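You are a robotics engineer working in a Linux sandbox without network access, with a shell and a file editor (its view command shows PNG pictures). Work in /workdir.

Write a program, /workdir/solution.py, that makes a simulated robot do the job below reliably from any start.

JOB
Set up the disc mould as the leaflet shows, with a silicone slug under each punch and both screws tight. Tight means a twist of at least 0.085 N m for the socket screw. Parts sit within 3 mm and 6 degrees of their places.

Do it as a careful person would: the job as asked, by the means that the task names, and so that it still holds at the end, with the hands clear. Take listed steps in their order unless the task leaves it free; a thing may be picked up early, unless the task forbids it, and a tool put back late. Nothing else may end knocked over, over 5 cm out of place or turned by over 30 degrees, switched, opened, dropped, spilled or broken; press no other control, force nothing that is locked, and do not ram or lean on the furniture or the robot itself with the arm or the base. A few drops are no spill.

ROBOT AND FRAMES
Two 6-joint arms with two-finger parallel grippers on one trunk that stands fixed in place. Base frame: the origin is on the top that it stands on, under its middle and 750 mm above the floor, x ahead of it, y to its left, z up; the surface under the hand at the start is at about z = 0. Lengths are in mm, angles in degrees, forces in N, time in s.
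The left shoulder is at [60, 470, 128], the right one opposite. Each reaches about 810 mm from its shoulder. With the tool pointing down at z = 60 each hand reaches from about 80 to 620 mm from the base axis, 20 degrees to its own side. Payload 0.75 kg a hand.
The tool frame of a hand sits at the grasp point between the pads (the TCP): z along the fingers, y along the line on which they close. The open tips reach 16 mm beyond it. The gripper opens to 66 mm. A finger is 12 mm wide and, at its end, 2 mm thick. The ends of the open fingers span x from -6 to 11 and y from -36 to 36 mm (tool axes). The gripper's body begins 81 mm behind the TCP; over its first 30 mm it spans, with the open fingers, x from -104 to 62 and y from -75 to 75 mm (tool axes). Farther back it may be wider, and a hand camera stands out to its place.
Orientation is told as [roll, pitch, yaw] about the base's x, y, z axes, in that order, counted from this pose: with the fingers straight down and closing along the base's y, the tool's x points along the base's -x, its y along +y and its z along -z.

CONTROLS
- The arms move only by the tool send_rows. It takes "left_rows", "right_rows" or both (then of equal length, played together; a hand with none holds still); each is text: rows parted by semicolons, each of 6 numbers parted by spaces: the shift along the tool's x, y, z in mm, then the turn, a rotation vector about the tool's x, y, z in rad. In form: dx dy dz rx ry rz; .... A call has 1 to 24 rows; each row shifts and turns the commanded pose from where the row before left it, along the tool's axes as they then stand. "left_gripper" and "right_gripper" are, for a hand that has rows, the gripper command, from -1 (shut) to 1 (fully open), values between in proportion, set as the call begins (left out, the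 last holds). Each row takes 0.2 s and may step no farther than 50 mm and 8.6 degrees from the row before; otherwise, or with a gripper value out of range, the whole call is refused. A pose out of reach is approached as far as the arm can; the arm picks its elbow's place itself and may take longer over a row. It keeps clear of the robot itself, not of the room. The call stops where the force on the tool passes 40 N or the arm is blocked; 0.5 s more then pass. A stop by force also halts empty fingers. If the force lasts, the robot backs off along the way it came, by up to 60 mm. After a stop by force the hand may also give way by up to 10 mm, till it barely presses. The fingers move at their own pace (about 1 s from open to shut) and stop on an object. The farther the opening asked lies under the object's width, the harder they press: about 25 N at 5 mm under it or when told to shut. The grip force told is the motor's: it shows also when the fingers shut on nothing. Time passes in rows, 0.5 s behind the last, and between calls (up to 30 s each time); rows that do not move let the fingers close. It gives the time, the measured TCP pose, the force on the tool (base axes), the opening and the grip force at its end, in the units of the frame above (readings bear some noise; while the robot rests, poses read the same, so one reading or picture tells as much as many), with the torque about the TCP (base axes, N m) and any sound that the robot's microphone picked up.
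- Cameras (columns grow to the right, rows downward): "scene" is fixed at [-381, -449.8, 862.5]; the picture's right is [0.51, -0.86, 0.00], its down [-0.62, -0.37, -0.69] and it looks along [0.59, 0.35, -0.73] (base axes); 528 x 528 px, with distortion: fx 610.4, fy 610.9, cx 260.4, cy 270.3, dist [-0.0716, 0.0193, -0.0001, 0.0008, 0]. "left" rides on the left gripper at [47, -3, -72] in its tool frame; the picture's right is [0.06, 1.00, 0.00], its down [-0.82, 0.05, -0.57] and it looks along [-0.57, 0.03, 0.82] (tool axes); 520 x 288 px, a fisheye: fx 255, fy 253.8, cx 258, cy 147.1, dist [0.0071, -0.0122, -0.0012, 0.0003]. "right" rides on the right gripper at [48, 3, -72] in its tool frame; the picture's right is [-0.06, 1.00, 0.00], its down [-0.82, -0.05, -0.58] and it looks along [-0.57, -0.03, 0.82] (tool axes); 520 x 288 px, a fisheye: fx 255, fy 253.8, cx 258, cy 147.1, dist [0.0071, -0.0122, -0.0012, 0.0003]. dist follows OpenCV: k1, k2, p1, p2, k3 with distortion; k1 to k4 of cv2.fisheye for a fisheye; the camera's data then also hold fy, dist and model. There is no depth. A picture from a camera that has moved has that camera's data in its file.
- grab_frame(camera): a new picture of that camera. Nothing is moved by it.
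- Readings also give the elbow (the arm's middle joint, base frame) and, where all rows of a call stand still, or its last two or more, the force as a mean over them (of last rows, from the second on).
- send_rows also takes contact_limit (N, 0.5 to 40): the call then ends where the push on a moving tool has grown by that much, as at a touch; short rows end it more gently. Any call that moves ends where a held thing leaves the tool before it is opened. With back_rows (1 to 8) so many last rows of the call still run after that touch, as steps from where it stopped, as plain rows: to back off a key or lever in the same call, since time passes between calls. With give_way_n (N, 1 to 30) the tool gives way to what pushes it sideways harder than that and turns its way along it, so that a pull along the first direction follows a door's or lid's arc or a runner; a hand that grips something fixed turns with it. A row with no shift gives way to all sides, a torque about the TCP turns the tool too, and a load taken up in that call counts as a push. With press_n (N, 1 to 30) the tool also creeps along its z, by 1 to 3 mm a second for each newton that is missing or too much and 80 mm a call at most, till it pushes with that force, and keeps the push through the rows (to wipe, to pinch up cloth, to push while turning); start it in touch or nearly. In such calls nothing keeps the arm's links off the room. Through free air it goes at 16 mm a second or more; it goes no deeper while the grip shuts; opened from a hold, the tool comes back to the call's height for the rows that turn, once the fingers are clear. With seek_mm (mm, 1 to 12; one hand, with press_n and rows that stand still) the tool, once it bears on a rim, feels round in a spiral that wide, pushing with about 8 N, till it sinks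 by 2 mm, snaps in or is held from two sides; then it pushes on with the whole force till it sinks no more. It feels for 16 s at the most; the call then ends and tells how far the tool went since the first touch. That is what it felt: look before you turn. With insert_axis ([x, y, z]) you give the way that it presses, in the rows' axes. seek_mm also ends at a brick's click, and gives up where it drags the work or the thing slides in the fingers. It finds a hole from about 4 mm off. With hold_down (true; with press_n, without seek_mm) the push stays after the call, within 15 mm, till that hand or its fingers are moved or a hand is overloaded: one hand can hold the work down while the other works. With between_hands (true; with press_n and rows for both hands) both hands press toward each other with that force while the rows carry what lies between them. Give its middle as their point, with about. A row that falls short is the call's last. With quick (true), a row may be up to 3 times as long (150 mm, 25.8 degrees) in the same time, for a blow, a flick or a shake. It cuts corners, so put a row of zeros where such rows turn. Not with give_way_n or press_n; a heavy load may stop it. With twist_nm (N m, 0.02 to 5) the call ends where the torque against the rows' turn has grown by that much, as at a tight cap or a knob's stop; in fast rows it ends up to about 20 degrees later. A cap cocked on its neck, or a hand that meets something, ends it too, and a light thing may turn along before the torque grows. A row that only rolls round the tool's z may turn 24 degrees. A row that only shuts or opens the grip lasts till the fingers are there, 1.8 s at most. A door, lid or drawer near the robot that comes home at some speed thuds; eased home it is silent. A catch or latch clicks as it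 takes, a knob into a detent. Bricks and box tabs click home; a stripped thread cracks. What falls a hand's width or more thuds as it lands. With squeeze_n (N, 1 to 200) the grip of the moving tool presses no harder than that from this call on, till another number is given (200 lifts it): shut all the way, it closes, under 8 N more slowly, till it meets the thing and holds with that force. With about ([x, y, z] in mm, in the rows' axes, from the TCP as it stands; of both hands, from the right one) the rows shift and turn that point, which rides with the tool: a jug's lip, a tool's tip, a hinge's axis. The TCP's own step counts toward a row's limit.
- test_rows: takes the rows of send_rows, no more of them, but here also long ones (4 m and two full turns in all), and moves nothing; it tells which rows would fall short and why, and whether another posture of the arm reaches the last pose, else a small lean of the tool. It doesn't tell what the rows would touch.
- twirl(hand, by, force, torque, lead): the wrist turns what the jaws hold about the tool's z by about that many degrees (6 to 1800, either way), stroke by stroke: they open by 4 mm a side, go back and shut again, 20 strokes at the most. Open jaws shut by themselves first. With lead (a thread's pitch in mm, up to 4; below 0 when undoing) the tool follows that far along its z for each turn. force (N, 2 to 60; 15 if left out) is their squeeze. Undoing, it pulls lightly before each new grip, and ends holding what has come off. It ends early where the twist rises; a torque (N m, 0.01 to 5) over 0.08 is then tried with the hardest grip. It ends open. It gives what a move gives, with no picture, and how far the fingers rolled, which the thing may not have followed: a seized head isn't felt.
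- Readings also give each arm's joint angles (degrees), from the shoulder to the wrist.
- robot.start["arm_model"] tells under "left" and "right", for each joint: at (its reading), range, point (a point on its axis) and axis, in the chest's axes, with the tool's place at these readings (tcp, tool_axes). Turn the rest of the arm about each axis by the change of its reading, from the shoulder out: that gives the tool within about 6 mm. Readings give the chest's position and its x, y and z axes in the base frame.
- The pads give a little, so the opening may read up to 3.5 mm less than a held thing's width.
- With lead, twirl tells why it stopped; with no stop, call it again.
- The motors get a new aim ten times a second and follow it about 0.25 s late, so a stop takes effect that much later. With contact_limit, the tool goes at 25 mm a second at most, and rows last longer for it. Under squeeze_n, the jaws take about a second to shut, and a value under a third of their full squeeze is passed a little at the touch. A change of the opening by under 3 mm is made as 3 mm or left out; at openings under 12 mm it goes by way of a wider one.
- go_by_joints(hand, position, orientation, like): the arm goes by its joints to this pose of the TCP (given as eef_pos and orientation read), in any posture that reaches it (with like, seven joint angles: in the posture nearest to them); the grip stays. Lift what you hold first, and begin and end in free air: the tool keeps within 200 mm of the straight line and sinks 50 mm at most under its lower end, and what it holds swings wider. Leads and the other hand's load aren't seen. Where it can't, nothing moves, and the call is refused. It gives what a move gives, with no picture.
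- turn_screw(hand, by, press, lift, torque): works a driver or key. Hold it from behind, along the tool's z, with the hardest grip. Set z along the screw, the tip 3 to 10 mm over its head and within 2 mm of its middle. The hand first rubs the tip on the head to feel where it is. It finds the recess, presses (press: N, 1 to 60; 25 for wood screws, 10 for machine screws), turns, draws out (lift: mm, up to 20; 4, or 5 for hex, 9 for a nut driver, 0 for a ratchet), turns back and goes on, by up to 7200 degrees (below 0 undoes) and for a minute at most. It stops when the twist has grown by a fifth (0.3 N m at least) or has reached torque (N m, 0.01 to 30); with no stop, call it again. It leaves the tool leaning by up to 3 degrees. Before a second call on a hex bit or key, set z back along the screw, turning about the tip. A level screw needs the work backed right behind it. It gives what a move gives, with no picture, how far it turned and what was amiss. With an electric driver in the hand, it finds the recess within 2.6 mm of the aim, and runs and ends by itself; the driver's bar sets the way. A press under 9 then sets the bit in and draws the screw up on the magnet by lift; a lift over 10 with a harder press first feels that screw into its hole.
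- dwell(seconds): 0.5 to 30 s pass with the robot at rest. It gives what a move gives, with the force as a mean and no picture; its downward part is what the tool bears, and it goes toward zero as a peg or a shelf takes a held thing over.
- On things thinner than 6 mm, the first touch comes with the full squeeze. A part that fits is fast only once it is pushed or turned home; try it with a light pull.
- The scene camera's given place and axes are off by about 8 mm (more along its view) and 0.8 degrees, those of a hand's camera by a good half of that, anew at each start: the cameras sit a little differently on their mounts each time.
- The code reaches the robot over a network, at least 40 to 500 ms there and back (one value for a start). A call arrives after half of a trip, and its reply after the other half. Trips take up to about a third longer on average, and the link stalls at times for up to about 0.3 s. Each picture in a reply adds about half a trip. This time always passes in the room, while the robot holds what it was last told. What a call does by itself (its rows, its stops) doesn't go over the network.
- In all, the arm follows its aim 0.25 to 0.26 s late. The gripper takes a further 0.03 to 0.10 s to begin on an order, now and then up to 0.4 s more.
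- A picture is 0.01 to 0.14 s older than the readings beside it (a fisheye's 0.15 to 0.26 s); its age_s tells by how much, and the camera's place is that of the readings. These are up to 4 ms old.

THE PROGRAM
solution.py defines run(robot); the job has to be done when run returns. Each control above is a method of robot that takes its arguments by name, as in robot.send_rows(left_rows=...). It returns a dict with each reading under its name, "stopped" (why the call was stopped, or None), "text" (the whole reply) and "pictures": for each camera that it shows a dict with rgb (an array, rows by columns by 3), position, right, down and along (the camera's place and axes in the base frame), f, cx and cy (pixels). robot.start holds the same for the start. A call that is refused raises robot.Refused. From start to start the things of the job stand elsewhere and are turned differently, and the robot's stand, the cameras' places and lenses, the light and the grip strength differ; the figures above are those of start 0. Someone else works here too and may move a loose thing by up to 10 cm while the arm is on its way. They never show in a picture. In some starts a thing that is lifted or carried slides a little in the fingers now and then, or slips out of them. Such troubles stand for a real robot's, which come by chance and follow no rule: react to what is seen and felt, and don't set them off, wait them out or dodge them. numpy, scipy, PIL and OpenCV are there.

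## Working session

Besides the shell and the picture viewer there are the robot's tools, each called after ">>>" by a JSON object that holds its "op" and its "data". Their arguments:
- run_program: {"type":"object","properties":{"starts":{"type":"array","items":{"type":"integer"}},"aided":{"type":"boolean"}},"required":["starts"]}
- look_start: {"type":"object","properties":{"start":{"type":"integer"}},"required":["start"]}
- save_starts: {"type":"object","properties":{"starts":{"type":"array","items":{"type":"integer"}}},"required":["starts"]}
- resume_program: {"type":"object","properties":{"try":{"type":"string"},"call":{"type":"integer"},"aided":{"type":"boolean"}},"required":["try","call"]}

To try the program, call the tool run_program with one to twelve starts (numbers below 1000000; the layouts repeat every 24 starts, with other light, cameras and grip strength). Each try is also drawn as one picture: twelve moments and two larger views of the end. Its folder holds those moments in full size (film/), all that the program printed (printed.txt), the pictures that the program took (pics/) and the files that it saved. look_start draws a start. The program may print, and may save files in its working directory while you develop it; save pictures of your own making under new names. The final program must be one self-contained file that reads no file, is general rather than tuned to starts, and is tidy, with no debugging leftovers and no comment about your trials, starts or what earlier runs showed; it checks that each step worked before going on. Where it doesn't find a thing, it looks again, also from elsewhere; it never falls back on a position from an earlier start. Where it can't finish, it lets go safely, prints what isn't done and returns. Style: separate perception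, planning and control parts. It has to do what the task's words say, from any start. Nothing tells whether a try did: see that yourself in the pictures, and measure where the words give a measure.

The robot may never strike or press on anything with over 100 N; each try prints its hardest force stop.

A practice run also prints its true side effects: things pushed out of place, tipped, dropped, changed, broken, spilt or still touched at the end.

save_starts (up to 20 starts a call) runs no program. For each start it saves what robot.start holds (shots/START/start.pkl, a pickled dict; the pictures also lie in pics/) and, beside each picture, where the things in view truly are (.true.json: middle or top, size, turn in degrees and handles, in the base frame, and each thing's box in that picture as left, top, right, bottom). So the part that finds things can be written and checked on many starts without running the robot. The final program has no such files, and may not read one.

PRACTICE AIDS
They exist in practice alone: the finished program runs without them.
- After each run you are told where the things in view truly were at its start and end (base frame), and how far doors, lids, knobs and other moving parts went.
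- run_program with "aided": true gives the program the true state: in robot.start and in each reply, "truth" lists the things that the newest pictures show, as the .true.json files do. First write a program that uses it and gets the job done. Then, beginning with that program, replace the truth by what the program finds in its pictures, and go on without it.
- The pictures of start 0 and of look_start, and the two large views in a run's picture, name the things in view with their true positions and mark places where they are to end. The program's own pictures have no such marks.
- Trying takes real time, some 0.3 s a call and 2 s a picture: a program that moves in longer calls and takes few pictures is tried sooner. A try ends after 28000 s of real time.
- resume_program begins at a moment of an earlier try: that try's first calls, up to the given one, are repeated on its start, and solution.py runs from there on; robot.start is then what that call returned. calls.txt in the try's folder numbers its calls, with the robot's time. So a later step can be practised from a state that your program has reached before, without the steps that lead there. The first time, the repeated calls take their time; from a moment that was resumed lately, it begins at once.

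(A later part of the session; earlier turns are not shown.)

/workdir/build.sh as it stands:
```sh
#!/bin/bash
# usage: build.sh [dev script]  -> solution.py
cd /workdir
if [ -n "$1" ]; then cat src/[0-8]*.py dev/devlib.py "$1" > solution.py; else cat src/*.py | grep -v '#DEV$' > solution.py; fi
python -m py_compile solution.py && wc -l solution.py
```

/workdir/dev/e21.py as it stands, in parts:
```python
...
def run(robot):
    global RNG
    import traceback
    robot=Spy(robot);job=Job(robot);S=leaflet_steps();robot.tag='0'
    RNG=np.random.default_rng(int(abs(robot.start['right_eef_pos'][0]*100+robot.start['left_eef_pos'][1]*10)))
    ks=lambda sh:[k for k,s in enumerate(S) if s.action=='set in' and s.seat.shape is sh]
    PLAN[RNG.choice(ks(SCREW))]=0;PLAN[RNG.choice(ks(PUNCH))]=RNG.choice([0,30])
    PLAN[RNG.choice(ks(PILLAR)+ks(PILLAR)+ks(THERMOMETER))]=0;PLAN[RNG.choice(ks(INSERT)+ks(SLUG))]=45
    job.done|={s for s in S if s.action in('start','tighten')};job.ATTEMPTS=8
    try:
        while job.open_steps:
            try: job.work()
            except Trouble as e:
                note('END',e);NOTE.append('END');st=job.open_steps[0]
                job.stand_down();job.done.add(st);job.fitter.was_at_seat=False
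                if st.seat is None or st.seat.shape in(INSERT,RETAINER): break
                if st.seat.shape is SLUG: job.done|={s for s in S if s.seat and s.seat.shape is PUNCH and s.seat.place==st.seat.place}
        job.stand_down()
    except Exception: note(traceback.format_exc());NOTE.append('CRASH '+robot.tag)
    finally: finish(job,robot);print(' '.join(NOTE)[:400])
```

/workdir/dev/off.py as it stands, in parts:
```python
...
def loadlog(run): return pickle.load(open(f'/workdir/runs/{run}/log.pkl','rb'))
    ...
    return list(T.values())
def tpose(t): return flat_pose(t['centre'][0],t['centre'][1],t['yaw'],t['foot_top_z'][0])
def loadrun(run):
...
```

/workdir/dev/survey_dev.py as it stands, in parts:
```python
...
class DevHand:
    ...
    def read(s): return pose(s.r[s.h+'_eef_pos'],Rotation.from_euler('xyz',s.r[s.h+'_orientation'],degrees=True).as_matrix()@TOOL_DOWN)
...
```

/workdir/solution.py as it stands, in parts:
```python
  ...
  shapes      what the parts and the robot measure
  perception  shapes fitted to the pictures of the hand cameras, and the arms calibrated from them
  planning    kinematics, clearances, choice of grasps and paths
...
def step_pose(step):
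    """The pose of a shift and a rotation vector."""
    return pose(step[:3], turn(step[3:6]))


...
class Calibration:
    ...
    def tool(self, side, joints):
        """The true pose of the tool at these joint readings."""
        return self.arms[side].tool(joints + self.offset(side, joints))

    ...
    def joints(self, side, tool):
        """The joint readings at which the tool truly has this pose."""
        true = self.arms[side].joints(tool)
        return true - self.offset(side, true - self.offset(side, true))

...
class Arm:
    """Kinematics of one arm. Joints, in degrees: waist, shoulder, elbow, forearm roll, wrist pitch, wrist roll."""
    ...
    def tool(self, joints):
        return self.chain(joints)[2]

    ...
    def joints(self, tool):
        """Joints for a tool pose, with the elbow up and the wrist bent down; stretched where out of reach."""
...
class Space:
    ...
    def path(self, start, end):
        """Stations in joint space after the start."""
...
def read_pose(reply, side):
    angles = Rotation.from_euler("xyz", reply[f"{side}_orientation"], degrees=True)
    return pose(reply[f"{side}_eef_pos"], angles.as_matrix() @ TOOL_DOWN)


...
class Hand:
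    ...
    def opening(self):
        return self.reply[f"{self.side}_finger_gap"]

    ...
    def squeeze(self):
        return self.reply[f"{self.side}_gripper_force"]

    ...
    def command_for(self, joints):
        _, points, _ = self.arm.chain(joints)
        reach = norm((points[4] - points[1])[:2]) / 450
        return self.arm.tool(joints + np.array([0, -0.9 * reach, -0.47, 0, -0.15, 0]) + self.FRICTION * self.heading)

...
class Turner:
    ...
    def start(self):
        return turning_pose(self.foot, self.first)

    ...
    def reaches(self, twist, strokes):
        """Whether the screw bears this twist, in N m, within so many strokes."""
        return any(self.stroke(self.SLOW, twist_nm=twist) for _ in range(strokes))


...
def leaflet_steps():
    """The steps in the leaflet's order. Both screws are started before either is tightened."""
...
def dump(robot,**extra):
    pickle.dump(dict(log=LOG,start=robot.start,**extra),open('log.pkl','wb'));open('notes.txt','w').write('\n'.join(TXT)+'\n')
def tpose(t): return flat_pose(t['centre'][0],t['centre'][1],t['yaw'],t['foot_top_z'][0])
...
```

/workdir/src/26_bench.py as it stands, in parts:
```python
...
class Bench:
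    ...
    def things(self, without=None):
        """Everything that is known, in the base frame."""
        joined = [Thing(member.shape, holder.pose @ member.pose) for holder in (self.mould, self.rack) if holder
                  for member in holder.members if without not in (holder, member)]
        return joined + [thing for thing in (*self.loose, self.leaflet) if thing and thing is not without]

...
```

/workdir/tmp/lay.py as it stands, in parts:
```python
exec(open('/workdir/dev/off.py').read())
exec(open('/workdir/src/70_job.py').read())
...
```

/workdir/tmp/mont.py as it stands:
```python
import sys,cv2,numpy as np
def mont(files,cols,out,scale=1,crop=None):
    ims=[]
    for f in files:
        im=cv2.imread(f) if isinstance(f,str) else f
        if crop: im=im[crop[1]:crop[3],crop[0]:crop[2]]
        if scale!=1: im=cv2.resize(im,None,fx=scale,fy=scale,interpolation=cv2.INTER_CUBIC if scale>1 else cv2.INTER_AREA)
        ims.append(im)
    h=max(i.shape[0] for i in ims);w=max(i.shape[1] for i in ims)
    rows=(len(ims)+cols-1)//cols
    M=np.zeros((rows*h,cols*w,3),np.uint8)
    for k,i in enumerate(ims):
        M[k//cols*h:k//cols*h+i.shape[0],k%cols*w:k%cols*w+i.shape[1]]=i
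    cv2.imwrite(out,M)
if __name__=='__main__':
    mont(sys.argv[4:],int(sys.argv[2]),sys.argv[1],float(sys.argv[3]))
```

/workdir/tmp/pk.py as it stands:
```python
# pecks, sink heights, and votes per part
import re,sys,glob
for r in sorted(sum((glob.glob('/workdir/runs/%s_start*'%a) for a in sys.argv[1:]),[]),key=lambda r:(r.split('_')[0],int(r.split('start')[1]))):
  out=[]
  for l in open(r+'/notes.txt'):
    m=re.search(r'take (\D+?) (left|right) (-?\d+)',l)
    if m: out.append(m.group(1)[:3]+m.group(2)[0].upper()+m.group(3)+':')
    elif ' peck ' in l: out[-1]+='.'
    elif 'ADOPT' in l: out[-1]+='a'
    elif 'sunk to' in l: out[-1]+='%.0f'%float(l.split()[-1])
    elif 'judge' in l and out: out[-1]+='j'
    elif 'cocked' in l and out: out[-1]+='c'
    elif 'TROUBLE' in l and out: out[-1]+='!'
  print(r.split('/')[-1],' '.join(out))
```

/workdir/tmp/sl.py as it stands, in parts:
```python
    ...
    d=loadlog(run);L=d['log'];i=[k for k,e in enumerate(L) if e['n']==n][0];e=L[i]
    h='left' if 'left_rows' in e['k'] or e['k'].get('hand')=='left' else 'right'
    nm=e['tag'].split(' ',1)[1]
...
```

```bash
cd /workdir && cat > tmp/smoke.py <<'E'
# kinematic mock: runs solution.py against the logged pictures of a run. usage: smoke.py RUN [max calls]
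import sys,os,pickle,time,numpy as np
src=open('/workdir/solution.py').read();import types;M=types.ModuleType('solution');sys.modules['solution']=M;exec(compile(src,'solution.py','exec'),M.__dict__)
d=pickle.load(open('/workdir/runs/%s/log.pkl'%sys.argv[1],'rb'));MAX=int(sys.argv[2]) if len(sys.argv)>2 else 10**9
os.makedirs('/tmp/smoke',exist_ok=True);os.chdir('/tmp/smoke')
ARM={h:M.Arm(h) for h in M.SIDES};P=[e for e in d['log'] if e['kind']=='pic']
for e in P: e['j']=ARM[e['h']].joints(M.read_pose(e['r'],e['h']))
class Done(BaseException): pass
class R:
    class Refused(Exception): pass
    def __init__(s): s.start=d['start'];s.r={k:v for k,v in s.start.items() if k!='pictures'};s.cmd={h:M.read_pose(s.r,h) for h in M.SIDES};s.n=0
    def hand(s,h):
        f=sys._getframe()
        while f and not isinstance(f.f_locals.get('self'),M.Hand): f=f.f_back
        return f.f_locals['self']
    def step(s):
        f=sys._getframe()
        while f and 'step' not in f.f_locals or (f and not isinstance(f.f_locals['step'],M.Step)): f=f.f_back
        return M.leaflet_steps().index(f.f_locals['step']) if f else 99
    def reply(s,h):
        s.n+=1
        if s.n>MAX: raise Done
        H=s.hand(h);j=ARM[h].joints(s.cmd[h]);q=j-(ARM[h].joints(H.command_for(j))-j);T=ARM[h].tool(q);s.r=dict(s.r,stopped=None)
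        s.r[h+'_eef_pos']=T[:3,3].tolist();s.r[h+'_orientation']=M.Rotation.from_matrix(T[:3,:3]@M.TOOL_DOWN).as_euler('xyz',degrees=True).tolist();return s.r
    def send_rows(s,**k):
        h='left' if 'left_rows' in k else 'right'
        for row in k[h+'_rows'].split(';'):
            v=np.array(row.split(),float);assert np.linalg.norm(v[:3])<=50*(1+2*k.get('quick',0)) and np.linalg.norm(v[3:])<=.1501*(1+2*k.get('quick',0)),v
            s.cmd[h]=s.cmd[h]@M.step_pose(v)
        r=s.reply(h)
        if h+'_gripper' in k:
            g=k[h+'_gripper'];f=sys._getframe()
            while f and f.f_code.co_name not in('take','stroke'): f=f.f_back
            r[h+'_finger_gap']=33*(g+1) if g>-1 else (f.f_locals.get('width',9)-.7 if f else 0);r[h+'_gripper_force']=30*(g==-1)
        if 'twist_nm' in k: r['stopped']='the torque grew'
        return r
    def go_by_joints(s,hand,position,orientation,like):
        s.cmd[hand]=M.read_pose({hand+'_eef_pos':position,hand+'_orientation':orientation},hand);return s.reply(hand)
    def grab_frame(s,camera):
        j=ARM[camera].joints(M.read_pose(s.r,camera));k=s.step();s.n+=1
        e=min((e for e in P if e['h']==camera),key=lambda e:np.abs(e['j']-j).sum()+3*abs(int(e['tag'].split()[0] or 0)-k)+abs(e['r'][camera+'_finger_gap']-s.r[camera+'_finger_gap']))
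        if np.abs(e['j']-j).max()<4:
            for f in('_eef_pos','_orientation'): s.hand(camera).reply[camera+f]=e['r'][camera+f]
        return dict(pictures={camera:e['pic']},truth=e['truth'])
t0=time.time();r=R()
try: M.run(r)
except Done: pass
print('calls',r.n,'%.0f s'%(time.time()-t0))
if os.path.exists('notes.txt'): os.system('grep -E "==|TROUBLE|Error" notes.txt | cut -c1-110 | tail -25')
E
./build.sh dev/e21.py; timeout 550 python tmp/smoke.py 031_start14 420
```

```text
2582 solution.py
   0 == survey the bench 
  80 == set in the insert at (24.0, 0.0) 
 115 == set in the insert at (-12.0, 0.0) 
 149 == set in the insert at (-48.0, 0.0) 
 184 == set in the retainer plate at (-12.0, 0.0) 
 223 == set in the screw at (-80.0, -13.0) 
 257 == set in the screw at (56.0, 13.0) 
 272 TROUBLE Trouble DROP
 272 == set in the screw at (56.0, 13.0) recover
 275 == set in the screw at (56.0, 13.0) 
 350 TROUBLE MouldMoved the mould is not where it was
 350 == set in the screw at (56.0, 13.0) recover
 399 TROUBLE MouldMoved the mould is not in sight
 399 == set in the screw at (56.0, 13.0) recover
7:DROP 7:mould is not where it  7:mould is not in sight
calls 421 122 s
```

>>> {"op": "run_program", "data": {"starts": [17,18,19,20,21,22,23,0,1,2], "aided": true}}

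```text
start 17: the program ran to its end; ended at 1635 s after 896 calls; force stops 0; side effects: none; picture: runs/033_start17/film.png
truly, at the start (base frame, mm): mould bolster middle [179.0, -46.0, 14.0], turned -68.0 degrees; cavity insert middle [77.0, 105.0, 20.0], turned -96.0 degrees; silicone slug middle [180.0, -187.0, 6.0], turned -82.0 degrees; brass punch middle [72.0, -250.0, 14.0], turned -91.0 degrees; cavity insert middle [18.0, 143.0, 20.0], turned -76.0 degrees; silicone slug middle [115.0, -242.0, 6.0], turned -63.0 degrees; brass punch middle [138.0, -182.0, 14.0], turned -74.0 degrees; cavity insert middle [12.0, 262.0, 20.0], turned -111.0 degrees; silicone slug middle [109.0, -301.0, 6.0], turned -113.0 degrees; brass punch middle [155.0, -287.0, 14.0], turned -88.0 degrees; retainer plate middle [168.0, 206.0, 6.0], turned -109.0 degrees; press plate middle [276.0, 190.0, 6.0], turned -92.0 degrees; guide pillar middle [285.0, -285.0, 44.0], turned -96.0 degrees; guide pillar middle [280.0, -334.0, 44.0], turned -96.0 degrees; stem thermometer middle [273.0, -392.0, 28.0], turned -96.0 degrees; socket screw middle [294.0, -195.0, 26.0], turned -96.0 degrees
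truly, at the end (base frame, mm): mould bolster middle [179.0, -46.0, 14.0], turned -68.0 degrees; cavity insert middle [188.0, -69.0, 30.0], turned -90.0 degrees; silicone slug middle [180.0, -187.0, 6.0], turned -82.0 degrees; brass punch middle [72.0, -250.0, 14.0], turned -91.0 degrees; cavity insert middle [174.0, -35.0, 30.0], turned -98.0 degrees; silicone slug middle [115.0, -242.0, 6.0], turned -63.0 degrees; brass punch middle [138.0, -182.0, 14.0], turned -74.0 degrees; cavity insert middle [54.0, 134.0, 24.0], turned -94.0 degrees; silicone slug middle [109.0, -301.0, 6.0], turned -113.0 degrees; brass punch middle [155.0, -287.0, 14.0], turned -88.0 degrees; retainer plate middle [168.0, 206.0, 6.0], turned -109.0 degrees; press plate middle [276.0, 190.0, 6.0], turned -92.0 degrees; guide pillar middle [285.0, -285.0, 44.0], turned -96.0 degrees; guide pillar middle [280.0, -334.0, 44.0], turned -96.0 degrees; stem thermometer middle [273.0, -392.0, 28.0], turned -96.0 degrees; socket screw middle [294.0, -195.0, 26.0], turned -96.0 degrees
1:DROP 3:no insert is in sight 3:insert is not home 3:no insert is in sight 3:insert is not home 3:no insert is in sight 3:insert is not home 3:no insert is in sight END

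start 18: the program ran to its end; ended at 2415 s after 1947 calls; force stops 0; side effects: none; picture: runs/033_start18/film.png
truly, at the start (base frame, mm): mould bolster middle [164.0, 2.0, 14.0], turned -77.0 degrees; cavity insert middle [53.0, 135.0, 20.0], turned -109.0 degrees; silicone slug middle [137.0, -148.0, 6.0], turned -93.0 degrees; brass punch middle [78.0, -52.0, 14.0], turned -99.0 degrees; cavity insert middle [0.0, 231.0, 20.0], turned -119.0 degrees; silicone slug middle [137.0, -195.0, 6.0], turned -120.0 degrees; brass punch middle [43.0, -216.0, 14.0], turned -94.0 degrees; cavity insert middle [-57.0, 239.0, 20.0], turned -94.0 degrees; silicone slug middle [180.0, -324.0, 6.0], turned -98.0 degrees; brass punch middle [79.0, -314.0, 14.0], turned -93.0 degrees; retainer plate middle [80.0, 268.0, 6.0], turned -95.0 degrees; press plate middle [211.0, 266.0, 6.0], turned -106.0 degrees; guide pillar middle [243.0, -263.0, 44.0], turned -92.0 degrees; guide pillar middle [241.0, -313.0, 44.0], turned -92.0 degrees; stem thermometer middle [240.0, -371.0, 28.0], turned -92.0 degrees; socket screw middle [246.0, -173.0, 26.0], turned -92.0 degrees
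truly, at the end (base frame, mm): mould bolster middle [164.0, 2.0, 14.0], turned -77.0 degrees; retainer plate middle [162.0, 13.0, 34.0], turned -77.0 degrees; press plate middle [162.0, 13.0, 74.0], turned -77.0 degrees; guide pillar middle [314.0, -97.0, 40.0], turned -55.0 degrees; guide pillar middle [159.0, 82.0, 50.0], turned 177.0 degrees; stem thermometer middle [185.0, -84.0, 34.0], turned -64.0 degrees; pin holder middle [243.0, -273.0, 13.0], turned -92.0 degrees; leaflet middle [409.0, 132.0, 133.0], turned -92.0 degrees; stock carton middle [497.0, 461.0, 50.0], turned -93.0 degrees; key rest middle [-37.0, -199.0, 8.0], turned -108.0 degrees; hex key middle [-31.0, -180.0, 19.0], turned -108.0 degrees
2:DROP 5:DROP 7:no screw is in sight 7:screw is not home 7:screw is not where it  7:no screw is in sight 7:screw is not home 7:no screw is in sight 7:screw is not home END 16:DROP 17:DROP 18:pillar is not where it 18:pillar is not where it 18:no pillar is in sight 18:pillar is not home 18:no pillar is in sight 18:pillar is not home 18:no pillar is in sight END

start 19: the program ran to its end; ended at 2877 s after 1944 calls; force stops 0; side effects: none; picture: runs/033_start19/film.png
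truly, at the start (base frame, mm): mould bolster middle [161.0, -43.0, 14.0], turned -74.0 degrees; cavity insert middle [-3.0, 111.0, 20.0], turned -126.0 degrees; silicone slug middle [271.0, -154.0, 6.0], turned -58.0 degrees; brass punch middle [136.0, -179.0, 14.0], turned -110.0 degrees; cavity insert middle [64.0, 136.0, 20.0], turned -81.0 degrees; silicone slug middle [186.0, -173.0, 6.0], turned -92.0 degrees; brass punch middle [74.0, -285.0, 14.0], turned -57.0 degrees; cavity insert middle [71.0, 256.0, 20.0], turned -117.0 degrees; silicone slug middle [152.0, -359.0, 6.0], turned -108.0 degrees; brass punch middle [77.0, -342.0, 14.0], turned -74.0 degrees; retainer plate middle [160.0, 186.0, 6.0], turned -72.0 degrees; press plate middle [349.0, 59.0, 6.0], turned -90.0 degrees; guide pillar middle [285.0, -323.0, 44.0], turned -78.0 degrees; guide pillar middle [295.0, -372.0, 44.0], turned -78.0 degrees; stem thermometer middle [307.0, -429.0, 28.0], turned -78.0 degrees; socket screw middle [267.0, -235.0, 26.0], turned -78.0 degrees
truly, at the end (base frame, mm): mould bolster middle [161.0, -43.0, 14.0], turned -74.0 degrees; brass punch middle [199.0, -179.0, 11.0], turned -85.0 degrees; retainer plate middle [158.0, -31.0, 34.0], turned -75.0 degrees; press plate middle [160.0, -31.0, 74.0], turned -73.0 degrees; guide pillar middle [152.0, 37.0, 50.0], turned -70.0 degrees; guide pillar middle [285.0, -250.0, 32.0], turned 13.0 degrees; stem thermometer middle [185.0, -127.0, 34.0], turned 12.0 degrees; socket screw middle [87.0, -42.0, 4.0], turned 77.0 degrees; pin holder middle [287.0, -333.0, 13.0], turned -78.0 degrees; stock carton middle [547.0, 411.0, 50.0], turned -93.0 degrees; key rest middle [9.0, -185.0, 8.0], turned -112.0 degrees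; hex key middle [17.0, -166.0, 19.0], turned -112.0 degrees; leaflet middle [498.0, 46.0, 133.0], turned -93.0 degrees
2:DROP 5:DROP 7:screw is not where it  7:no screw is in sight 7:mould is not where it  7:mould is not where it  7:mould is not where it  7:mould is not where it  7:mould is not where it  END 16:punch is not where it  16:DROP 16:no punch is in sight 16:punch is not home 16:no punch is in sight 16:punch is not home 16:no punch is in sight END 18:DROP 18:no pillar is in sight 18:pillar is not home 18

start 20: the program ran to its end; ended at 1822 s after 1406 calls; force stops 0; side effects: none; picture: runs/033_start20/film.png
truly, at the start (base frame, mm): mould bolster middle [191.0, -20.0, 14.0], turned -66.0 degrees; cavity insert middle [27.0, 81.0, 20.0], turned -69.0 degrees; silicone slug middle [149.0, -156.0, 6.0], turned -124.0 degrees; brass punch middle [119.0, -217.0, 14.0], turned -94.0 degrees; cavity insert middle [-2.0, 184.0, 20.0], turned -114.0 degrees; silicone slug middle [169.0, -264.0, 6.0], turned -96.0 degrees; brass punch middle [45.0, -286.0, 14.0], turned -78.0 degrees; cavity insert middle [-21.0, 240.0, 20.0], turned -87.0 degrees; silicone slug middle [173.0, -360.0, 6.0], turned -59.0 degrees; retainer plate middle [131.0, 230.0, 6.0], turned -86.0 degrees; press plate middle [280.0, 207.0, 6.0], turned -80.0 degrees; guide pillar middle [281.0, -308.0, 44.0], turned -102.0 degrees; guide pillar middle [271.0, -356.0, 44.0], turned -102.0 degrees; stem thermometer middle [259.0, -413.0, 28.0], turned -102.0 degrees; socket screw middle [300.0, -220.0, 26.0], turned -102.0 degrees; socket screw middle [292.0, -261.0, 26.0], turned -102.0 degrees
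truly, at the end (base frame, mm): mould bolster middle [191.0, -20.0, 14.0], turned -66.0 degrees; retainer plate middle [186.0, -10.0, 34.0], turned -66.0 degrees; press plate middle [187.0, -10.0, 74.0], turned -66.0 degrees; guide pillar middle [171.0, 58.0, 50.0], turned -73.0 degrees; guide pillar middle [202.0, -77.0, 50.0], turned -38.0 degrees; stem thermometer middle [227.0, -101.0, 34.0], turned -20.0 degrees; socket screw middle [299.0, -190.0, 4.0], turned -99.0 degrees; pin holder middle [279.0, -317.0, 13.0], turned -102.0 degrees; leaflet middle [464.0, -118.0, 133.0], turned -89.0 degrees; key rest middle [38.0, -194.0, 8.0], turned -65.0 degrees; hex key middle [30.0, -175.0, 19.0], turned -65.0 degrees; stock carton middle [547.0, 411.0, 50.0], turned -93.0 degrees
2:DROP 7:DROP 7:screw is not where it  7:screw is not where it  7:screw is not where it  7:screw is not where it  7:screw is not where it  7:no screw is in sight END 15:DROP 18:DROP

start 21: the program ran to its end; ended at 1815 s after 1340 calls; force stops 0; side effects: none; picture: runs/033_start21/film.png
truly, at the start (base frame, mm): mould bolster middle [165.0, 15.0, 14.0], turned -63.0 degrees; cavity insert middle [53.0, 69.0, 20.0], turned -68.0 degrees; silicone slug middle [330.0, -107.0, 6.0], turned -63.0 degrees; brass punch middle [29.0, -80.0, 14.0], turned -53.0 degrees; cavity insert middle [40.0, 211.0, 20.0], turned -66.0 degrees; silicone slug middle [161.0, -269.0, 6.0], turned -105.0 degrees; brass punch middle [35.0, -182.0, 14.0], turned -65.0 degrees; cavity insert middle [-7.0, 318.0, 20.0], turned -53.0 degrees; silicone slug middle [183.0, -158.0, 6.0], turned -58.0 degrees; brass punch middle [94.0, -175.0, 14.0], turned -114.0 degrees; retainer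 plate middle [152.0, 227.0, 6.0], turned -85.0 degrees; press plate middle [256.0, 264.0, 6.0], turned -80.0 degrees; guide pillar middle [295.0, -255.0, 44.0], turned -104.0 degrees; guide pillar middle [282.0, -304.0, 44.0], turned -104.0 degrees; stem thermometer middle [268.0, -360.0, 28.0], turned -104.0 degrees; socket screw middle [317.0, -168.0, 26.0], turned -104.0 degrees
truly, at the end (base frame, mm): mould bolster middle [165.0, 15.0, 14.0], turned -63.0 degrees; cavity insert middle [143.0, 58.0, 30.0], turned -54.0 degrees; retainer plate middle [160.0, 26.0, 34.0], turned -63.0 degrees; press plate middle [160.0, 25.0, 74.0], turned -63.0 degrees; guide pillar middle [140.0, 92.0, 50.0], turned -60.0 degrees; guide pillar middle [179.0, -41.0, 50.0], turned -61.0 degrees; stem thermometer middle [279.0, -218.0, 23.0], turned -87.0 degrees; socket screw middle [202.0, -29.0, 33.0], turned -135.0 degrees; socket screw middle [114.0, 86.0, 41.0], turned -81.0 degrees; pin holder middle [292.0, -265.0, 13.0], turned -104.0 degrees; hex key middle [69.0, -268.0, 19.0], turned -107.0 degrees; key rest middle [64.0, -287.0, 8.0], turned -107.0 degrees; stock carton middle [547.0, 461.0, 50.0], turned -93.0 degrees; leaflet middle [467.0, -16.0, 133.0], turned -89.0 degrees
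7:DROP 13:DROP 15:DROP 15:punch is not where it  20:DROP 20:no thermometer is in s 20:thermometer is not hom 20:no thermometer is in s 20:thermometer is not hom 20:no thermometer is in s 20:thermometer is not hom END

start 22: the program ran to its end; ended at 3171 s after 2111 calls; force stops 0; side effects: none; picture: runs/033_start22/film.png
truly, at the start (base frame, mm): mould bolster middle [155.0, -55.0, 14.0], turned -115.0 degrees; cavity insert middle [80.0, 103.0, 20.0], turned -56.0 degrees; silicone slug middle [247.0, -195.0, 6.0], turned -78.0 degrees; brass punch middle [47.0, -137.0, 14.0], turned -117.0 degrees; cavity insert middle [9.0, 187.0, 20.0], turned -114.0 degrees; silicone slug middle [251.0, -295.0, 6.0], turned -52.0 degrees; brass punch middle [146.0, -249.0, 14.0], turned -111.0 degrees; cavity insert middle [14.0, 277.0, 20.0], turned -119.0 degrees; silicone slug middle [195.0, -382.0, 6.0], turned -83.0 degrees; brass punch middle [146.0, -347.0, 14.0], turned -58.0 degrees; retainer plate middle [150.0, 147.0, 6.0], turned -93.0 degrees; press plate middle [315.0, 110.0, 6.0], turned -81.0 degrees; guide pillar middle [320.0, -290.0, 44.0], turned -85.0 degrees; guide pillar middle [325.0, -340.0, 44.0], turned -85.0 degrees; stem thermometer middle [331.0, -398.0, 28.0], turned -85.0 degrees; socket screw middle [312.0, -201.0, 26.0], turned -85.0 degrees
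truly, at the end (base frame, mm): mould bolster middle [155.0, -55.0, 14.0], turned -115.0 degrees; brass punch middle [176.0, -11.0, 54.0], turned -97.0 degrees; brass punch middle [161.0, -44.0, 54.0], turned 105.0 degrees; brass punch middle [146.0, -76.0, 54.0], turned -162.0 degrees; retainer plate middle [161.0, -44.0, 34.0], turned -115.0 degrees; press plate middle [130.0, -6.0, 24.0], turned -115.0 degrees; guide pillar middle [322.0, -197.0, 66.0], turned -88.0 degrees; guide pillar middle [201.0, 12.0, 50.0], turned -50.0 degrees; stem thermometer middle [118.0, -135.0, 34.0], turned -35.0 degrees; socket screw middle [143.0, -111.0, 39.0], turned -66.0 degrees; pin holder middle [321.0, -300.0, 13.0], turned -85.0 degrees; key rest middle [29.0, -299.0, 8.0], turned -86.0 degrees; hex key middle [28.0, -279.0, 19.0], turned -86.0 degrees; stock carton middle [547.0, 411.0, 50.0], turned -93.0 degrees; leaflet middle [498.0, 33.0, 133.0], turned -86.0 degrees
1:insert is not where it 2:left arm was stopped i 2:left arm was stopped i 5:DROP 5:fingers do not get to  12:DROP 16:DROP 17:DROP 17:pillar is not where it 17:pillar is not where it 18:pillar is not where it 18:no pillar is in sight 18:pillar is not home 18:pillar is not where it 18:no pillar is in sight 18:pillar is not home 18:no pillar is in sight END 19:press plate is not hom 19:no press plat

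start 23: the program ran to its end; ended at 1325 s after 1032 calls; force stops 0; side effects: none; picture: runs/033_start23/film.png
truly, at the start (base frame, mm): mould bolster middle [208.0, -33.0, 14.0], turned -88.0 degrees; cavity insert middle [18.0, 98.0, 20.0], turned -65.0 degrees; silicone slug middle [159.0, -245.0, 6.0], turned -114.0 degrees; brass punch middle [118.0, -168.0, 14.0], turned -95.0 degrees; cavity insert middle [115.0, 62.0, 20.0], turned -119.0 degrees; silicone slug middle [204.0, -210.0, 6.0], turned -71.0 degrees; brass punch middle [2.0, -283.0, 14.0], turned -109.0 degrees; cavity insert middle [68.0, 301.0, 20.0], turned -85.0 degrees; silicone slug middle [164.0, -367.0, 6.0], turned -69.0 degrees; brass punch middle [141.0, -322.0, 14.0], turned -123.0 degrees; retainer plate middle [162.0, 195.0, 6.0], turned -85.0 degrees; press plate middle [303.0, 137.0, 6.0], turned -90.0 degrees; guide pillar middle [272.0, -294.0, 44.0], turned -83.0 degrees; guide pillar middle [278.0, -344.0, 44.0], turned -83.0 degrees; stem thermometer middle [285.0, -401.0, 28.0], turned -83.0 degrees; socket screw middle [262.0, -205.0, 26.0], turned -83.0 degrees
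truly, at the end (base frame, mm): mould bolster middle [208.0, -34.0, 14.0], turned -88.0 degrees; retainer plate middle [207.0, -22.0, 34.0], turned -89.0 degrees; press plate middle [209.0, -23.0, 74.0], turned -88.0 degrees; guide pillar middle [197.0, -90.0, 50.0], turned -165.0 degrees; guide pillar middle [219.0, 46.0, 50.0], turned -36.0 degrees; stem thermometer middle [211.0, -121.0, 34.0], turned -7.0 degrees; pin holder middle [273.0, -304.0, 13.0], turned -83.0 degrees; key rest middle [68.0, -284.0, 8.0], turned -78.0 degrees; hex key middle [63.0, -265.0, 19.0], turned -78.0 degrees; stock carton middle [547.0, 411.0, 50.0], turned -93.0 degrees; leaflet middle [486.0, 38.0, 133.0], turned -101.0 degrees
1:DROP 7:DROP 13:fingers do not get to  13:fingers do not get to  14:DROP 17:DROP

start 0: the program ran to its end; ended at 1388 s after 980 calls; force stops 0; side effects: none; picture: runs/033_start0/film.png
truly, at the start (base frame, mm): mould bolster middle [206.0, -31.0, 14.0], turned -53.0 degrees; cavity insert middle [71.0, 120.0, 20.0], turned -108.0 degrees; silicone slug middle [161.0, -240.0, 6.0], turned -119.0 degrees; brass punch middle [105.0, -194.0, 14.0], turned -66.0 degrees; cavity insert middle [74.0, 179.0, 20.0], turned -60.0 degrees; silicone slug middle [193.0, -302.0, 6.0], turned -57.0 degrees; brass punch middle [99.0, -280.0, 14.0], turned -79.0 degrees; silicone slug middle [179.0, -339.0, 6.0], turned -87.0 degrees; brass punch middle [178.0, -400.0, 14.0], turned -81.0 degrees; retainer plate middle [176.0, 216.0, 6.0], turned -89.0 degrees; press plate middle [280.0, 218.0, 6.0], turned -115.0 degrees; guide pillar middle [257.0, -312.0, 44.0], turned -88.0 degrees; guide pillar middle [259.0, -362.0, 44.0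], turned -88.0 degrees; stem thermometer middle [262.0, -420.0, 28.0], turned -88.0 degrees; socket screw middle [253.0, -222.0, 26.0], turned -88.0 degrees; socket screw middle [255.0, -264.0, 26.0], turned -88.0 degrees
truly, at the end (base frame, mm): mould bolster middle [206.0, -31.0, 14.0], turned -53.0 degrees; cavity insert middle [221.0, -50.0, 30.0], turned -86.0 degrees; cavity insert middle [177.0, 8.0, 30.0], turned -117.0 degrees; cavity insert middle [199.0, -21.0, 30.0], turned -98.0 degrees; retainer plate middle [199.0, -21.0, 34.0], turned -53.0 degrees; press plate middle [200.0, -23.0, 74.0], turned -53.0 degrees; guide pillar middle [169.0, 40.0, 50.0], turned -39.0 degrees; guide pillar middle [230.0, -84.0, 50.0], turned -51.0 degrees; stem thermometer middle [259.0, -101.0, 34.0], turned 23.0 degrees; socket screw middle [250.0, -68.0, 39.0], turned -85.0 degrees; socket screw middle [147.0, 26.0, 39.0], turned -75.0 degrees; pin holder middle [257.0, -322.0, 13.0], turned -88.0 degrees; leaflet middle [440.0, -162.0, 133.0], turned -97.0 degrees; key rest middle [30.0, -193.0, 8.0], turned -83.0 degrees; stock carton middle [547.0, 411.0, 50.0], turned -93.0 degrees; hex key middle [28.0, -173.0, 19.0], turned -83.0 degrees
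2:left arm was stopped i 5:DROP 14:DROP 17:DROP

start 1: the program ran to its end; ended at 711 s after 480 calls; force stops 0; side effects: none; picture: runs/033_start1/film.png
truly, at the start (base frame, mm): mould bolster middle [148.0, -19.0, 14.0], turned -93.0 degrees; cavity insert middle [8.0, 84.0, 20.0], turned -85.0 degrees; silicone slug middle [157.0, -190.0, 6.0], turned -99.0 degrees; brass punch middle [65.0, -106.0, 14.0], turned -105.0 degrees; cavity insert middle [-27.0, 186.0, 20.0], turned -94.0 degrees; silicone slug middle [218.0, -118.0, 6.0], turned -94.0 degrees; brass punch middle [92.0, -222.0, 14.0], turned -58.0 degrees; cavity insert middle [72.0, 352.0, 20.0], turned -115.0 degrees; silicone slug middle [146.0, -276.0, 6.0], turned -98.0 degrees; brass punch middle [78.0, -315.0, 14.0], turned -102.0 degrees; retainer plate middle [86.0, 232.0, 6.0], turned -106.0 degrees; press plate middle [195.0, 223.0, 6.0], turned -107.0 degrees; guide pillar middle [221.0, -258.0, 44.0], turned -94.0 degrees; guide pillar middle [217.0, -308.0, 44.0], turned -94.0 degrees; stem thermometer middle [213.0, -366.0, 28.0], turned -94.0 degrees; socket screw middle [224.0, -210.0, 26.0], turned -94.0 degrees
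truly, at the end (base frame, mm): mould bolster middle [148.0, -19.0, 14.0], turned -93.0 degrees; cavity insert middle [149.0, -8.0, 30.0], turned -101.0 degrees; silicone slug middle [157.0, -190.0, 6.0], turned -99.0 degrees; brass punch middle [65.0, -106.0, 14.0], turned -105.0 degrees; cavity insert middle [147.0, -43.0, 30.0], turned -48.0 degrees; silicone slug middle [218.0, -118.0, 6.0], turned -94.0 degrees; brass punch middle [92.0, -222.0, 14.0], turned -58.0 degrees; cavity insert middle [83.0, 267.0, 32.0], turned -132.0 degrees; silicone slug middle [146.0, -276.0, 6.0], turned -98.0 degrees; brass punch middle [78.0, -315.0, 14.0], turned -102.0 degrees; retainer plate middle [86.0, 232.0, 6.0], turned -106.0 degrees; press plate middle [195.0, 223.0, 6.0], turned -107.0 degrees; guide pillar middle [221.0, -258.0, 44.0], turned -94.0 degrees; guide pillar middle [217.0, -308.0, 44.0], turned -94.0 degrees; stem thermometer middle [213.0, -366.0, 28.0], turned -94.0 degrees; socket screw middle [227.0, -169.0, 26.0], turned -94.0 degrees
1:insert is not where it 3:fingers do not get to  3:fingers do not get to  3:DROP 3:no insert is in sight 3:insert is not home 3:no insert is in sight 3:insert is not home END

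start 2: the program ran to its end; ended at 2458 s after 1443 calls; force stops 0; side effects: none; picture: runs/033_start2/film.png
truly, at the start (base frame, mm): mould bolster middle [136.0, -58.0, 14.0], turned -81.0 degrees; cavity insert middle [29.0, 103.0, 20.0], turned -113.0 degrees; silicone slug middle [322.0, -91.0, 6.0], turned -83.0 degrees; brass punch middle [132.0, -233.0, 14.0], turned -115.0 degrees; cavity insert middle [60.0, 173.0, 20.0], turned -102.0 degrees; silicone slug middle [193.0, -267.0, 6.0], turned -107.0 degrees; brass punch middle [151.0, -295.0, 14.0], turned -96.0 degrees; cavity insert middle [3.0, 203.0, 20.0], turned -97.0 degrees; silicone slug middle [178.0, -344.0, 6.0], turned -75.0 degrees; brass punch middle [104.0, -317.0, 14.0], turned -90.0 degrees; retainer plate middle [156.0, 231.0, 6.0], turned -65.0 degrees; press plate middle [285.0, 152.0, 6.0], turned -86.0 degrees; guide pillar middle [296.0, -321.0, 44.0], turned -77.0 degrees; guide pillar middle [308.0, -370.0, 44.0], turned -77.0 degrees; stem thermometer middle [321.0, -426.0, 28.0], turned -77.0 degrees; socket screw middle [275.0, -234.0, 26.0], turned -77.0 degrees
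truly, at the end (base frame, mm): mould bolster middle [136.0, -58.0, 14.0], turned -81.0 degrees; cavity insert middle [129.0, -10.0, 30.0], turned -128.0 degrees; cavity insert middle [139.0, -82.0, 30.0], turned -92.0 degrees; brass punch middle [129.0, -10.0, 54.0], turned -71.0 degrees; cavity insert middle [134.0, -46.0, 30.0], turned -68.0 degrees; brass punch middle [134.0, -45.0, 54.0], turned -99.0 degrees; retainer plate middle [134.0, -46.0, 34.0], turned -82.0 degrees; press plate middle [134.0, -47.0, 74.0], turned -82.0 degrees; guide pillar middle [136.0, 23.0, 50.0], turned -61.0 degrees; guide pillar middle [274.0, -261.0, 66.0], turned -50.0 degrees; stem thermometer middle [149.0, -144.0, 34.0], turned 7.0 degrees; socket screw middle [111.0, 19.0, 39.0], turned -61.0 degrees; socket screw middle [156.0, -102.0, 43.0], turned -175.0 degrees; pin holder middle [299.0, -331.0, 13.0], turned -77.0 degrees; key rest middle [29.0, -247.0, 8.0], turned -57.0 degrees; hex key middle [18.0, -230.0, 19.0], turned -57.0 degrees
7:DROP 7:screw is not where it  7:screw has turned in fi 11:DROP 11:slug is not where it w 11:slug is not where it w 13:fingers do not get to  13:fingers do not get to  13:fingers have missed sl 13:fingers do not get to  13:fingers do not get to  13:fingers do not get to  14:right arm was stopped  17:right arm was stopped  18:DROP 18:no pillar is in sight 18:pillar is not home 18:no pillar is in s
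```

```bash
cd /workdir
cat > tmp/dr.py <<'E'
# where dropped parts landed, and what followed
exec(open('/workdir/dev/off.py').read())
import re
KEY={'insert':'cavity insert','screw':'socket screw','slug':'silicone slug','punch':'brass punch','pillar':'guide pillar','thermometer':'stem thermometer'}
for run in sorted(glob.glob('/workdir/runs/%s_start*'%sys.argv[1]),key=lambda r:int(r.split('start')[1])):
    d=loadlog(run.split('/')[-1]);N=open(run+'/notes.txt').read().split('\n');P=[e for e in d['log'] if e['kind']=='pic']
    for i,l in enumerate(N):
        m=re.match(r' *(\d+) FORCED DROP (\w+) (\d+) \[(.*)\]',l)
        if not m: continue
        n=int(m.group(1));name=KEY[m.group(2)];old=[t['centre'] for e in P if e['n']<=n for t in e['truth'] or [] if t['name']==name and (e['n']<=80 or t['foot_top_z'][0]<1)]
        new=[(e['n'],t) for e in P if n<e['n']<n+130 for t in e['truth'] or [] if t['name']==name and all(norm(np.subtract(t['centre'],c))>6 for c in old) and (t['tilt']>9 or abs(t['centre'][1]-d['B'][1,3])>95 or t['foot_top_z'][0]<1)]
        t=new[0][1] if new else None
        print(run.split('/')[-1][4:],n,m.group(2),'t'+m.group(3),'from',np.array(m.group(4).split(),float).round().astype(int).tolist(),'->',t and (np.array(t['centre']).astype(int).tolist(),t['foot_top_z'],t['tilt'],new[0][0]))
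E
python tmp/dr.py 033; python tmp/pk.py 033
```

```text
start0 361 screw t0 from [237, -141, 83] -> ([253, -222, 69], [56.0, 82.0], 2, 429)
start0 644 punch t0 from [119, -133, 60] -> ([128, -151, 11], [-5.0, 28.0], 76, 655)
start0 781 pillar t0 from [266, -153, 93] -> ([269, -150, 40], [0.0, 80.0], 0, 792)
start1 226 insert t45 from [86, 272, 73] -> ([83, 267, 32], [12.0, 52.0], 0, 237)
start2 301 screw t0 from [254, -222, 61] -> ([110, 20, 41], [27.0, 55.0], 10, 312)
start2 410 slug t45 from [270, -58, 65] -> ([331, -58, 8], [-3.0, 20.0], 90, 421)
start2 1006 pillar t0 from [265, -260, 78] -> ([274, -261, 66], [26.0, 106.0], 0, 1017)
start17 97 insert t45 from [45, 134, 151] -> ([57, 133, 24], [-3.0, 50.0], 49, 108)
start18 134 insert t45 from [44, 131, 136] -> ([47, 129, 20], [0.0, 40.0], 0, 145)
start18 291 screw t0 from [197, -19, 89] -> ([244, -215, 26], [13.0, 39.0], 0, 406)
start18 1295 punch t0 from [88, -133, 63] -> ([89, -133, 14], [0.0, 27.0], 0, 1306)
start18 1358 pillar t0 from [310, -98, 165] -> ([314, -97, 40], [0.0, 80.0], 0, 1369)
start19 137 insert t45 from [81, 193, 64] -> ([81, 191, 20], [0.0, 40.0], 0, 148)
start19 321 screw t0 from [159, -16, 97] -> ([141, -10, 49], [36.0, 62.0], 55, 332)
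start19 1013 punch t0 from [185, -175, 78] -> ([199, -179, 11], [-7.0, 30.0], 76, 1024)
start19 1396 pillar t0 from [300, -283, 56] -> ([293, -288, 66], [26.0, 106.0], 0, 1407)
start20 134 insert t45 from [17, 153, 82] -> ([10, 114, 15], [-3.0, 32.0], 90, 145)
start20 389 screw t0 from [280, -192, 62] -> ([299, -190, 4], [-5.0, 12.0], 83, 403)
start20 1094 punch t0 from [126, -103, 79] -> ([134, -98, 14], [0.0, 27.0], 0, 1105)
start20 1241 pillar t0 from [263, -188, 68] -> ([266, -188, 40], [0.0, 80.0], 0, 1252)
start21 295 screw t0 from [282, -104, 59] -> ([280, -106, 13], [0.0, 26.0], 0, 306)
start21 500 slug t45 from [148, -150, 62] -> ([199, -164, 8], [-3.0, 20.0], 90, 511)
start21 685 punch t30 from [61, -119, 58] -> ([78, -117, 11], [-5.0, 28.0], 76, 696)
start21 973 thermometer t0 from [283, -216, 64] -> ([279, -218, 23], [-5.0, 51.0], 18, 984)
start22 386 screw t0 from [274, -117, 80] -> ([279, -118, 13], [0.0, 26.0], 0, 397)
start22 582 slug t45 from [249, -228, 54] -> ([260, -232, 6], [0.0, 11.0], 0, 593)
start22 790 punch t0 from [171, -291, 58] -> ([177, -291, 14], [0.0, 27.0], 0, 802)
start22 875 pillar t0 from [316, -197, 59] -> ([322, -197, 66], [26.0, 106.0], 0, 886)
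start23 94 insert t45 from [69, 190, 90] -> ([79, 195, 20], [0.0, 40.0], 0, 105)
start23 341 screw t0 from [249, -150, 64] -> None
start23 616 punch t0 from [139, -109, 59] -> ([154, -122, 11], [-9.0, 32.0], 76, 627)
start23 840 pillar t0 from [351, -130, 158] -> ([346, -130, 40], [0.0, 80.0], 0, 851)
033_start0 insL0:.10j insL0:! insL0:.10j insL96:! insL-48:! insL0:.10j retL0:.28j scrR0:! scrR0:.27 scrR0:.28 sluR-8:..46j sluR-16:! sluR0:..45j sluR-16:! sluR0:.45j punR8:! punR24:.40j punR-24:.41j punR32:.42j pilR-8:! pilR0:.9j pilR-8:.10j preL0:.68j theR16:.11j
033_start1 insL0:! insL0:.10j insL8:.10j insL-16:! insL-16:! insL-16:!!jjjjcccc!!jjjjcccc!!
033_start2 insL0:.10j insL0:.11j insL0:.11j retL0:..28j scrR0:.28 scrR0:! scrR80:! scrR-48:a!.22 sluR0:! sluR0:! sluR0:! sluR-8:.44jj sluR-24:! sluR0:.44j sluR96:! sluR48:! sluR48:! sluR48:! sluR0:! sluR0:! sluR-8:! sluR-8:.45j punR8:! punR-16:.40j punR32:.41j punR32:.40j pilR0:! pilR0:.10j pilR0:!!jjjjcccc!!jjjjcccc!!jjjjcccc!! preL0:.67j theR16:.11j
033_start17 insL0:! insL0:.10j insL0:.10j!jjjjcccc!!jjjjcccc!!jjjjcccc!!jjjjcccc!
033_start18 insL0:.10j insL0:! insL0:.10j insL0:.10j retL0:.28j scrR0:! scrR0:.27!jjjjcccc! scrR-8:!!jjjjcccc!!jjjjcccc!! sluR0:! sluR0:.45j sluR0:.45j sluR-16:! sluR0:.45j punR8:.41j punR8:...40j punR32:! punR8:.40j pilR0:! pilR8:.10j pilR-8:! pilR-8:!!jjjjcccc!!jjjjcccc!!jjjjcccc! preL0:.68j theR16:.11j
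033_start19 insL0:.10j insL0:! insL0:.10j insL0:.10j retL0:...28j scrR0:! scrR0:.29 scrR-8:!!!!!!!! sluR0:...45j sluR0:.45j sluR-24:! sluR0:.44j punR8:.42j punR-24:.42jjj punR-32:! punR-24:!!jjjjcccc!!jjjjcccc!!jjjjcccc! pilR0:.10j pilR0:!!jjjjcccc!!jjjjcccc! pilR0:! pilR0:! pilR0:! preL0:!!.69j theR16:.11jjjjjccc
033_start20 insL0:.10j insL0:! insL0:.10j insL104:! insL-48:! insL0:.11j retL0:.29j scrR0:.29 scrR0:! scrR-8:! scrR-8:! scrR-8:! scrR0:! scrR-8:!!jjjjcccc! sluR0:.44j sluR-8:.45j sluR-32:a! sluR0:...44j punR0:.42j punR24:! punR8:.42j punR-16:.40j pilR0:.9j pilR0:! pilR0:.10j preL0:.68j theR16:..11j
033_start21 insL0:.10j insL0:.11j insL0:.11j retL0:.27j scrR0:.29 scrR0:! scrR0:.28 sluR0:! sluR0:.45j sluR0:....46j sluR-8:!! sluR88:! sluR-40:! sluR0:...46j punR8:.42j punR8:! punR8:! punR32:.42j punR32:.42j pilR8:.10j pilR0:.10j preL0:.69j theR16:!!jjjjcccc!!jjjjcccc!!jjjjcccc!!
033_start22 insL0:! insL0:.10j insL0:! insL0:! insL0:...10j insL0:.10j retL0:.28j scrR0:! scrR0:! scrR0:.26 scrR0:.27 sluR0:....45j sluR0:! sluR0:.44j sluR-16:! sluR0:.45j punR8:.41j punR8:.40j punR32:! punR16:.40j pilR0:! pilR0:! pilR0:! pilR0:.10j pilR0:!!jjjjcccc! pilR0:!!jjjjcccc!!jjjjcccc! preL0:a.74jjjjcccc!!jjjjcccc!!jjjjcccc!!jjjjcccc!! theR16:.10j
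033_start23 insL0:! insL0:..10j insL0:.10j insL0:.10j retL0:.29j scrR0:.26 scrR0:! scrR0:.26 sluR0:.44j sluR-8:! sluR0:.43j sluR-24:! sluR24:! sluR40:! sluR0:..45j punR8:! punR-16:..40j punR-24:..40j punR-80:! punR48:! punR8:.41j pilR0:! pilR0:.9j pilR0:.11j preL0:.69j theR16:.11j
```

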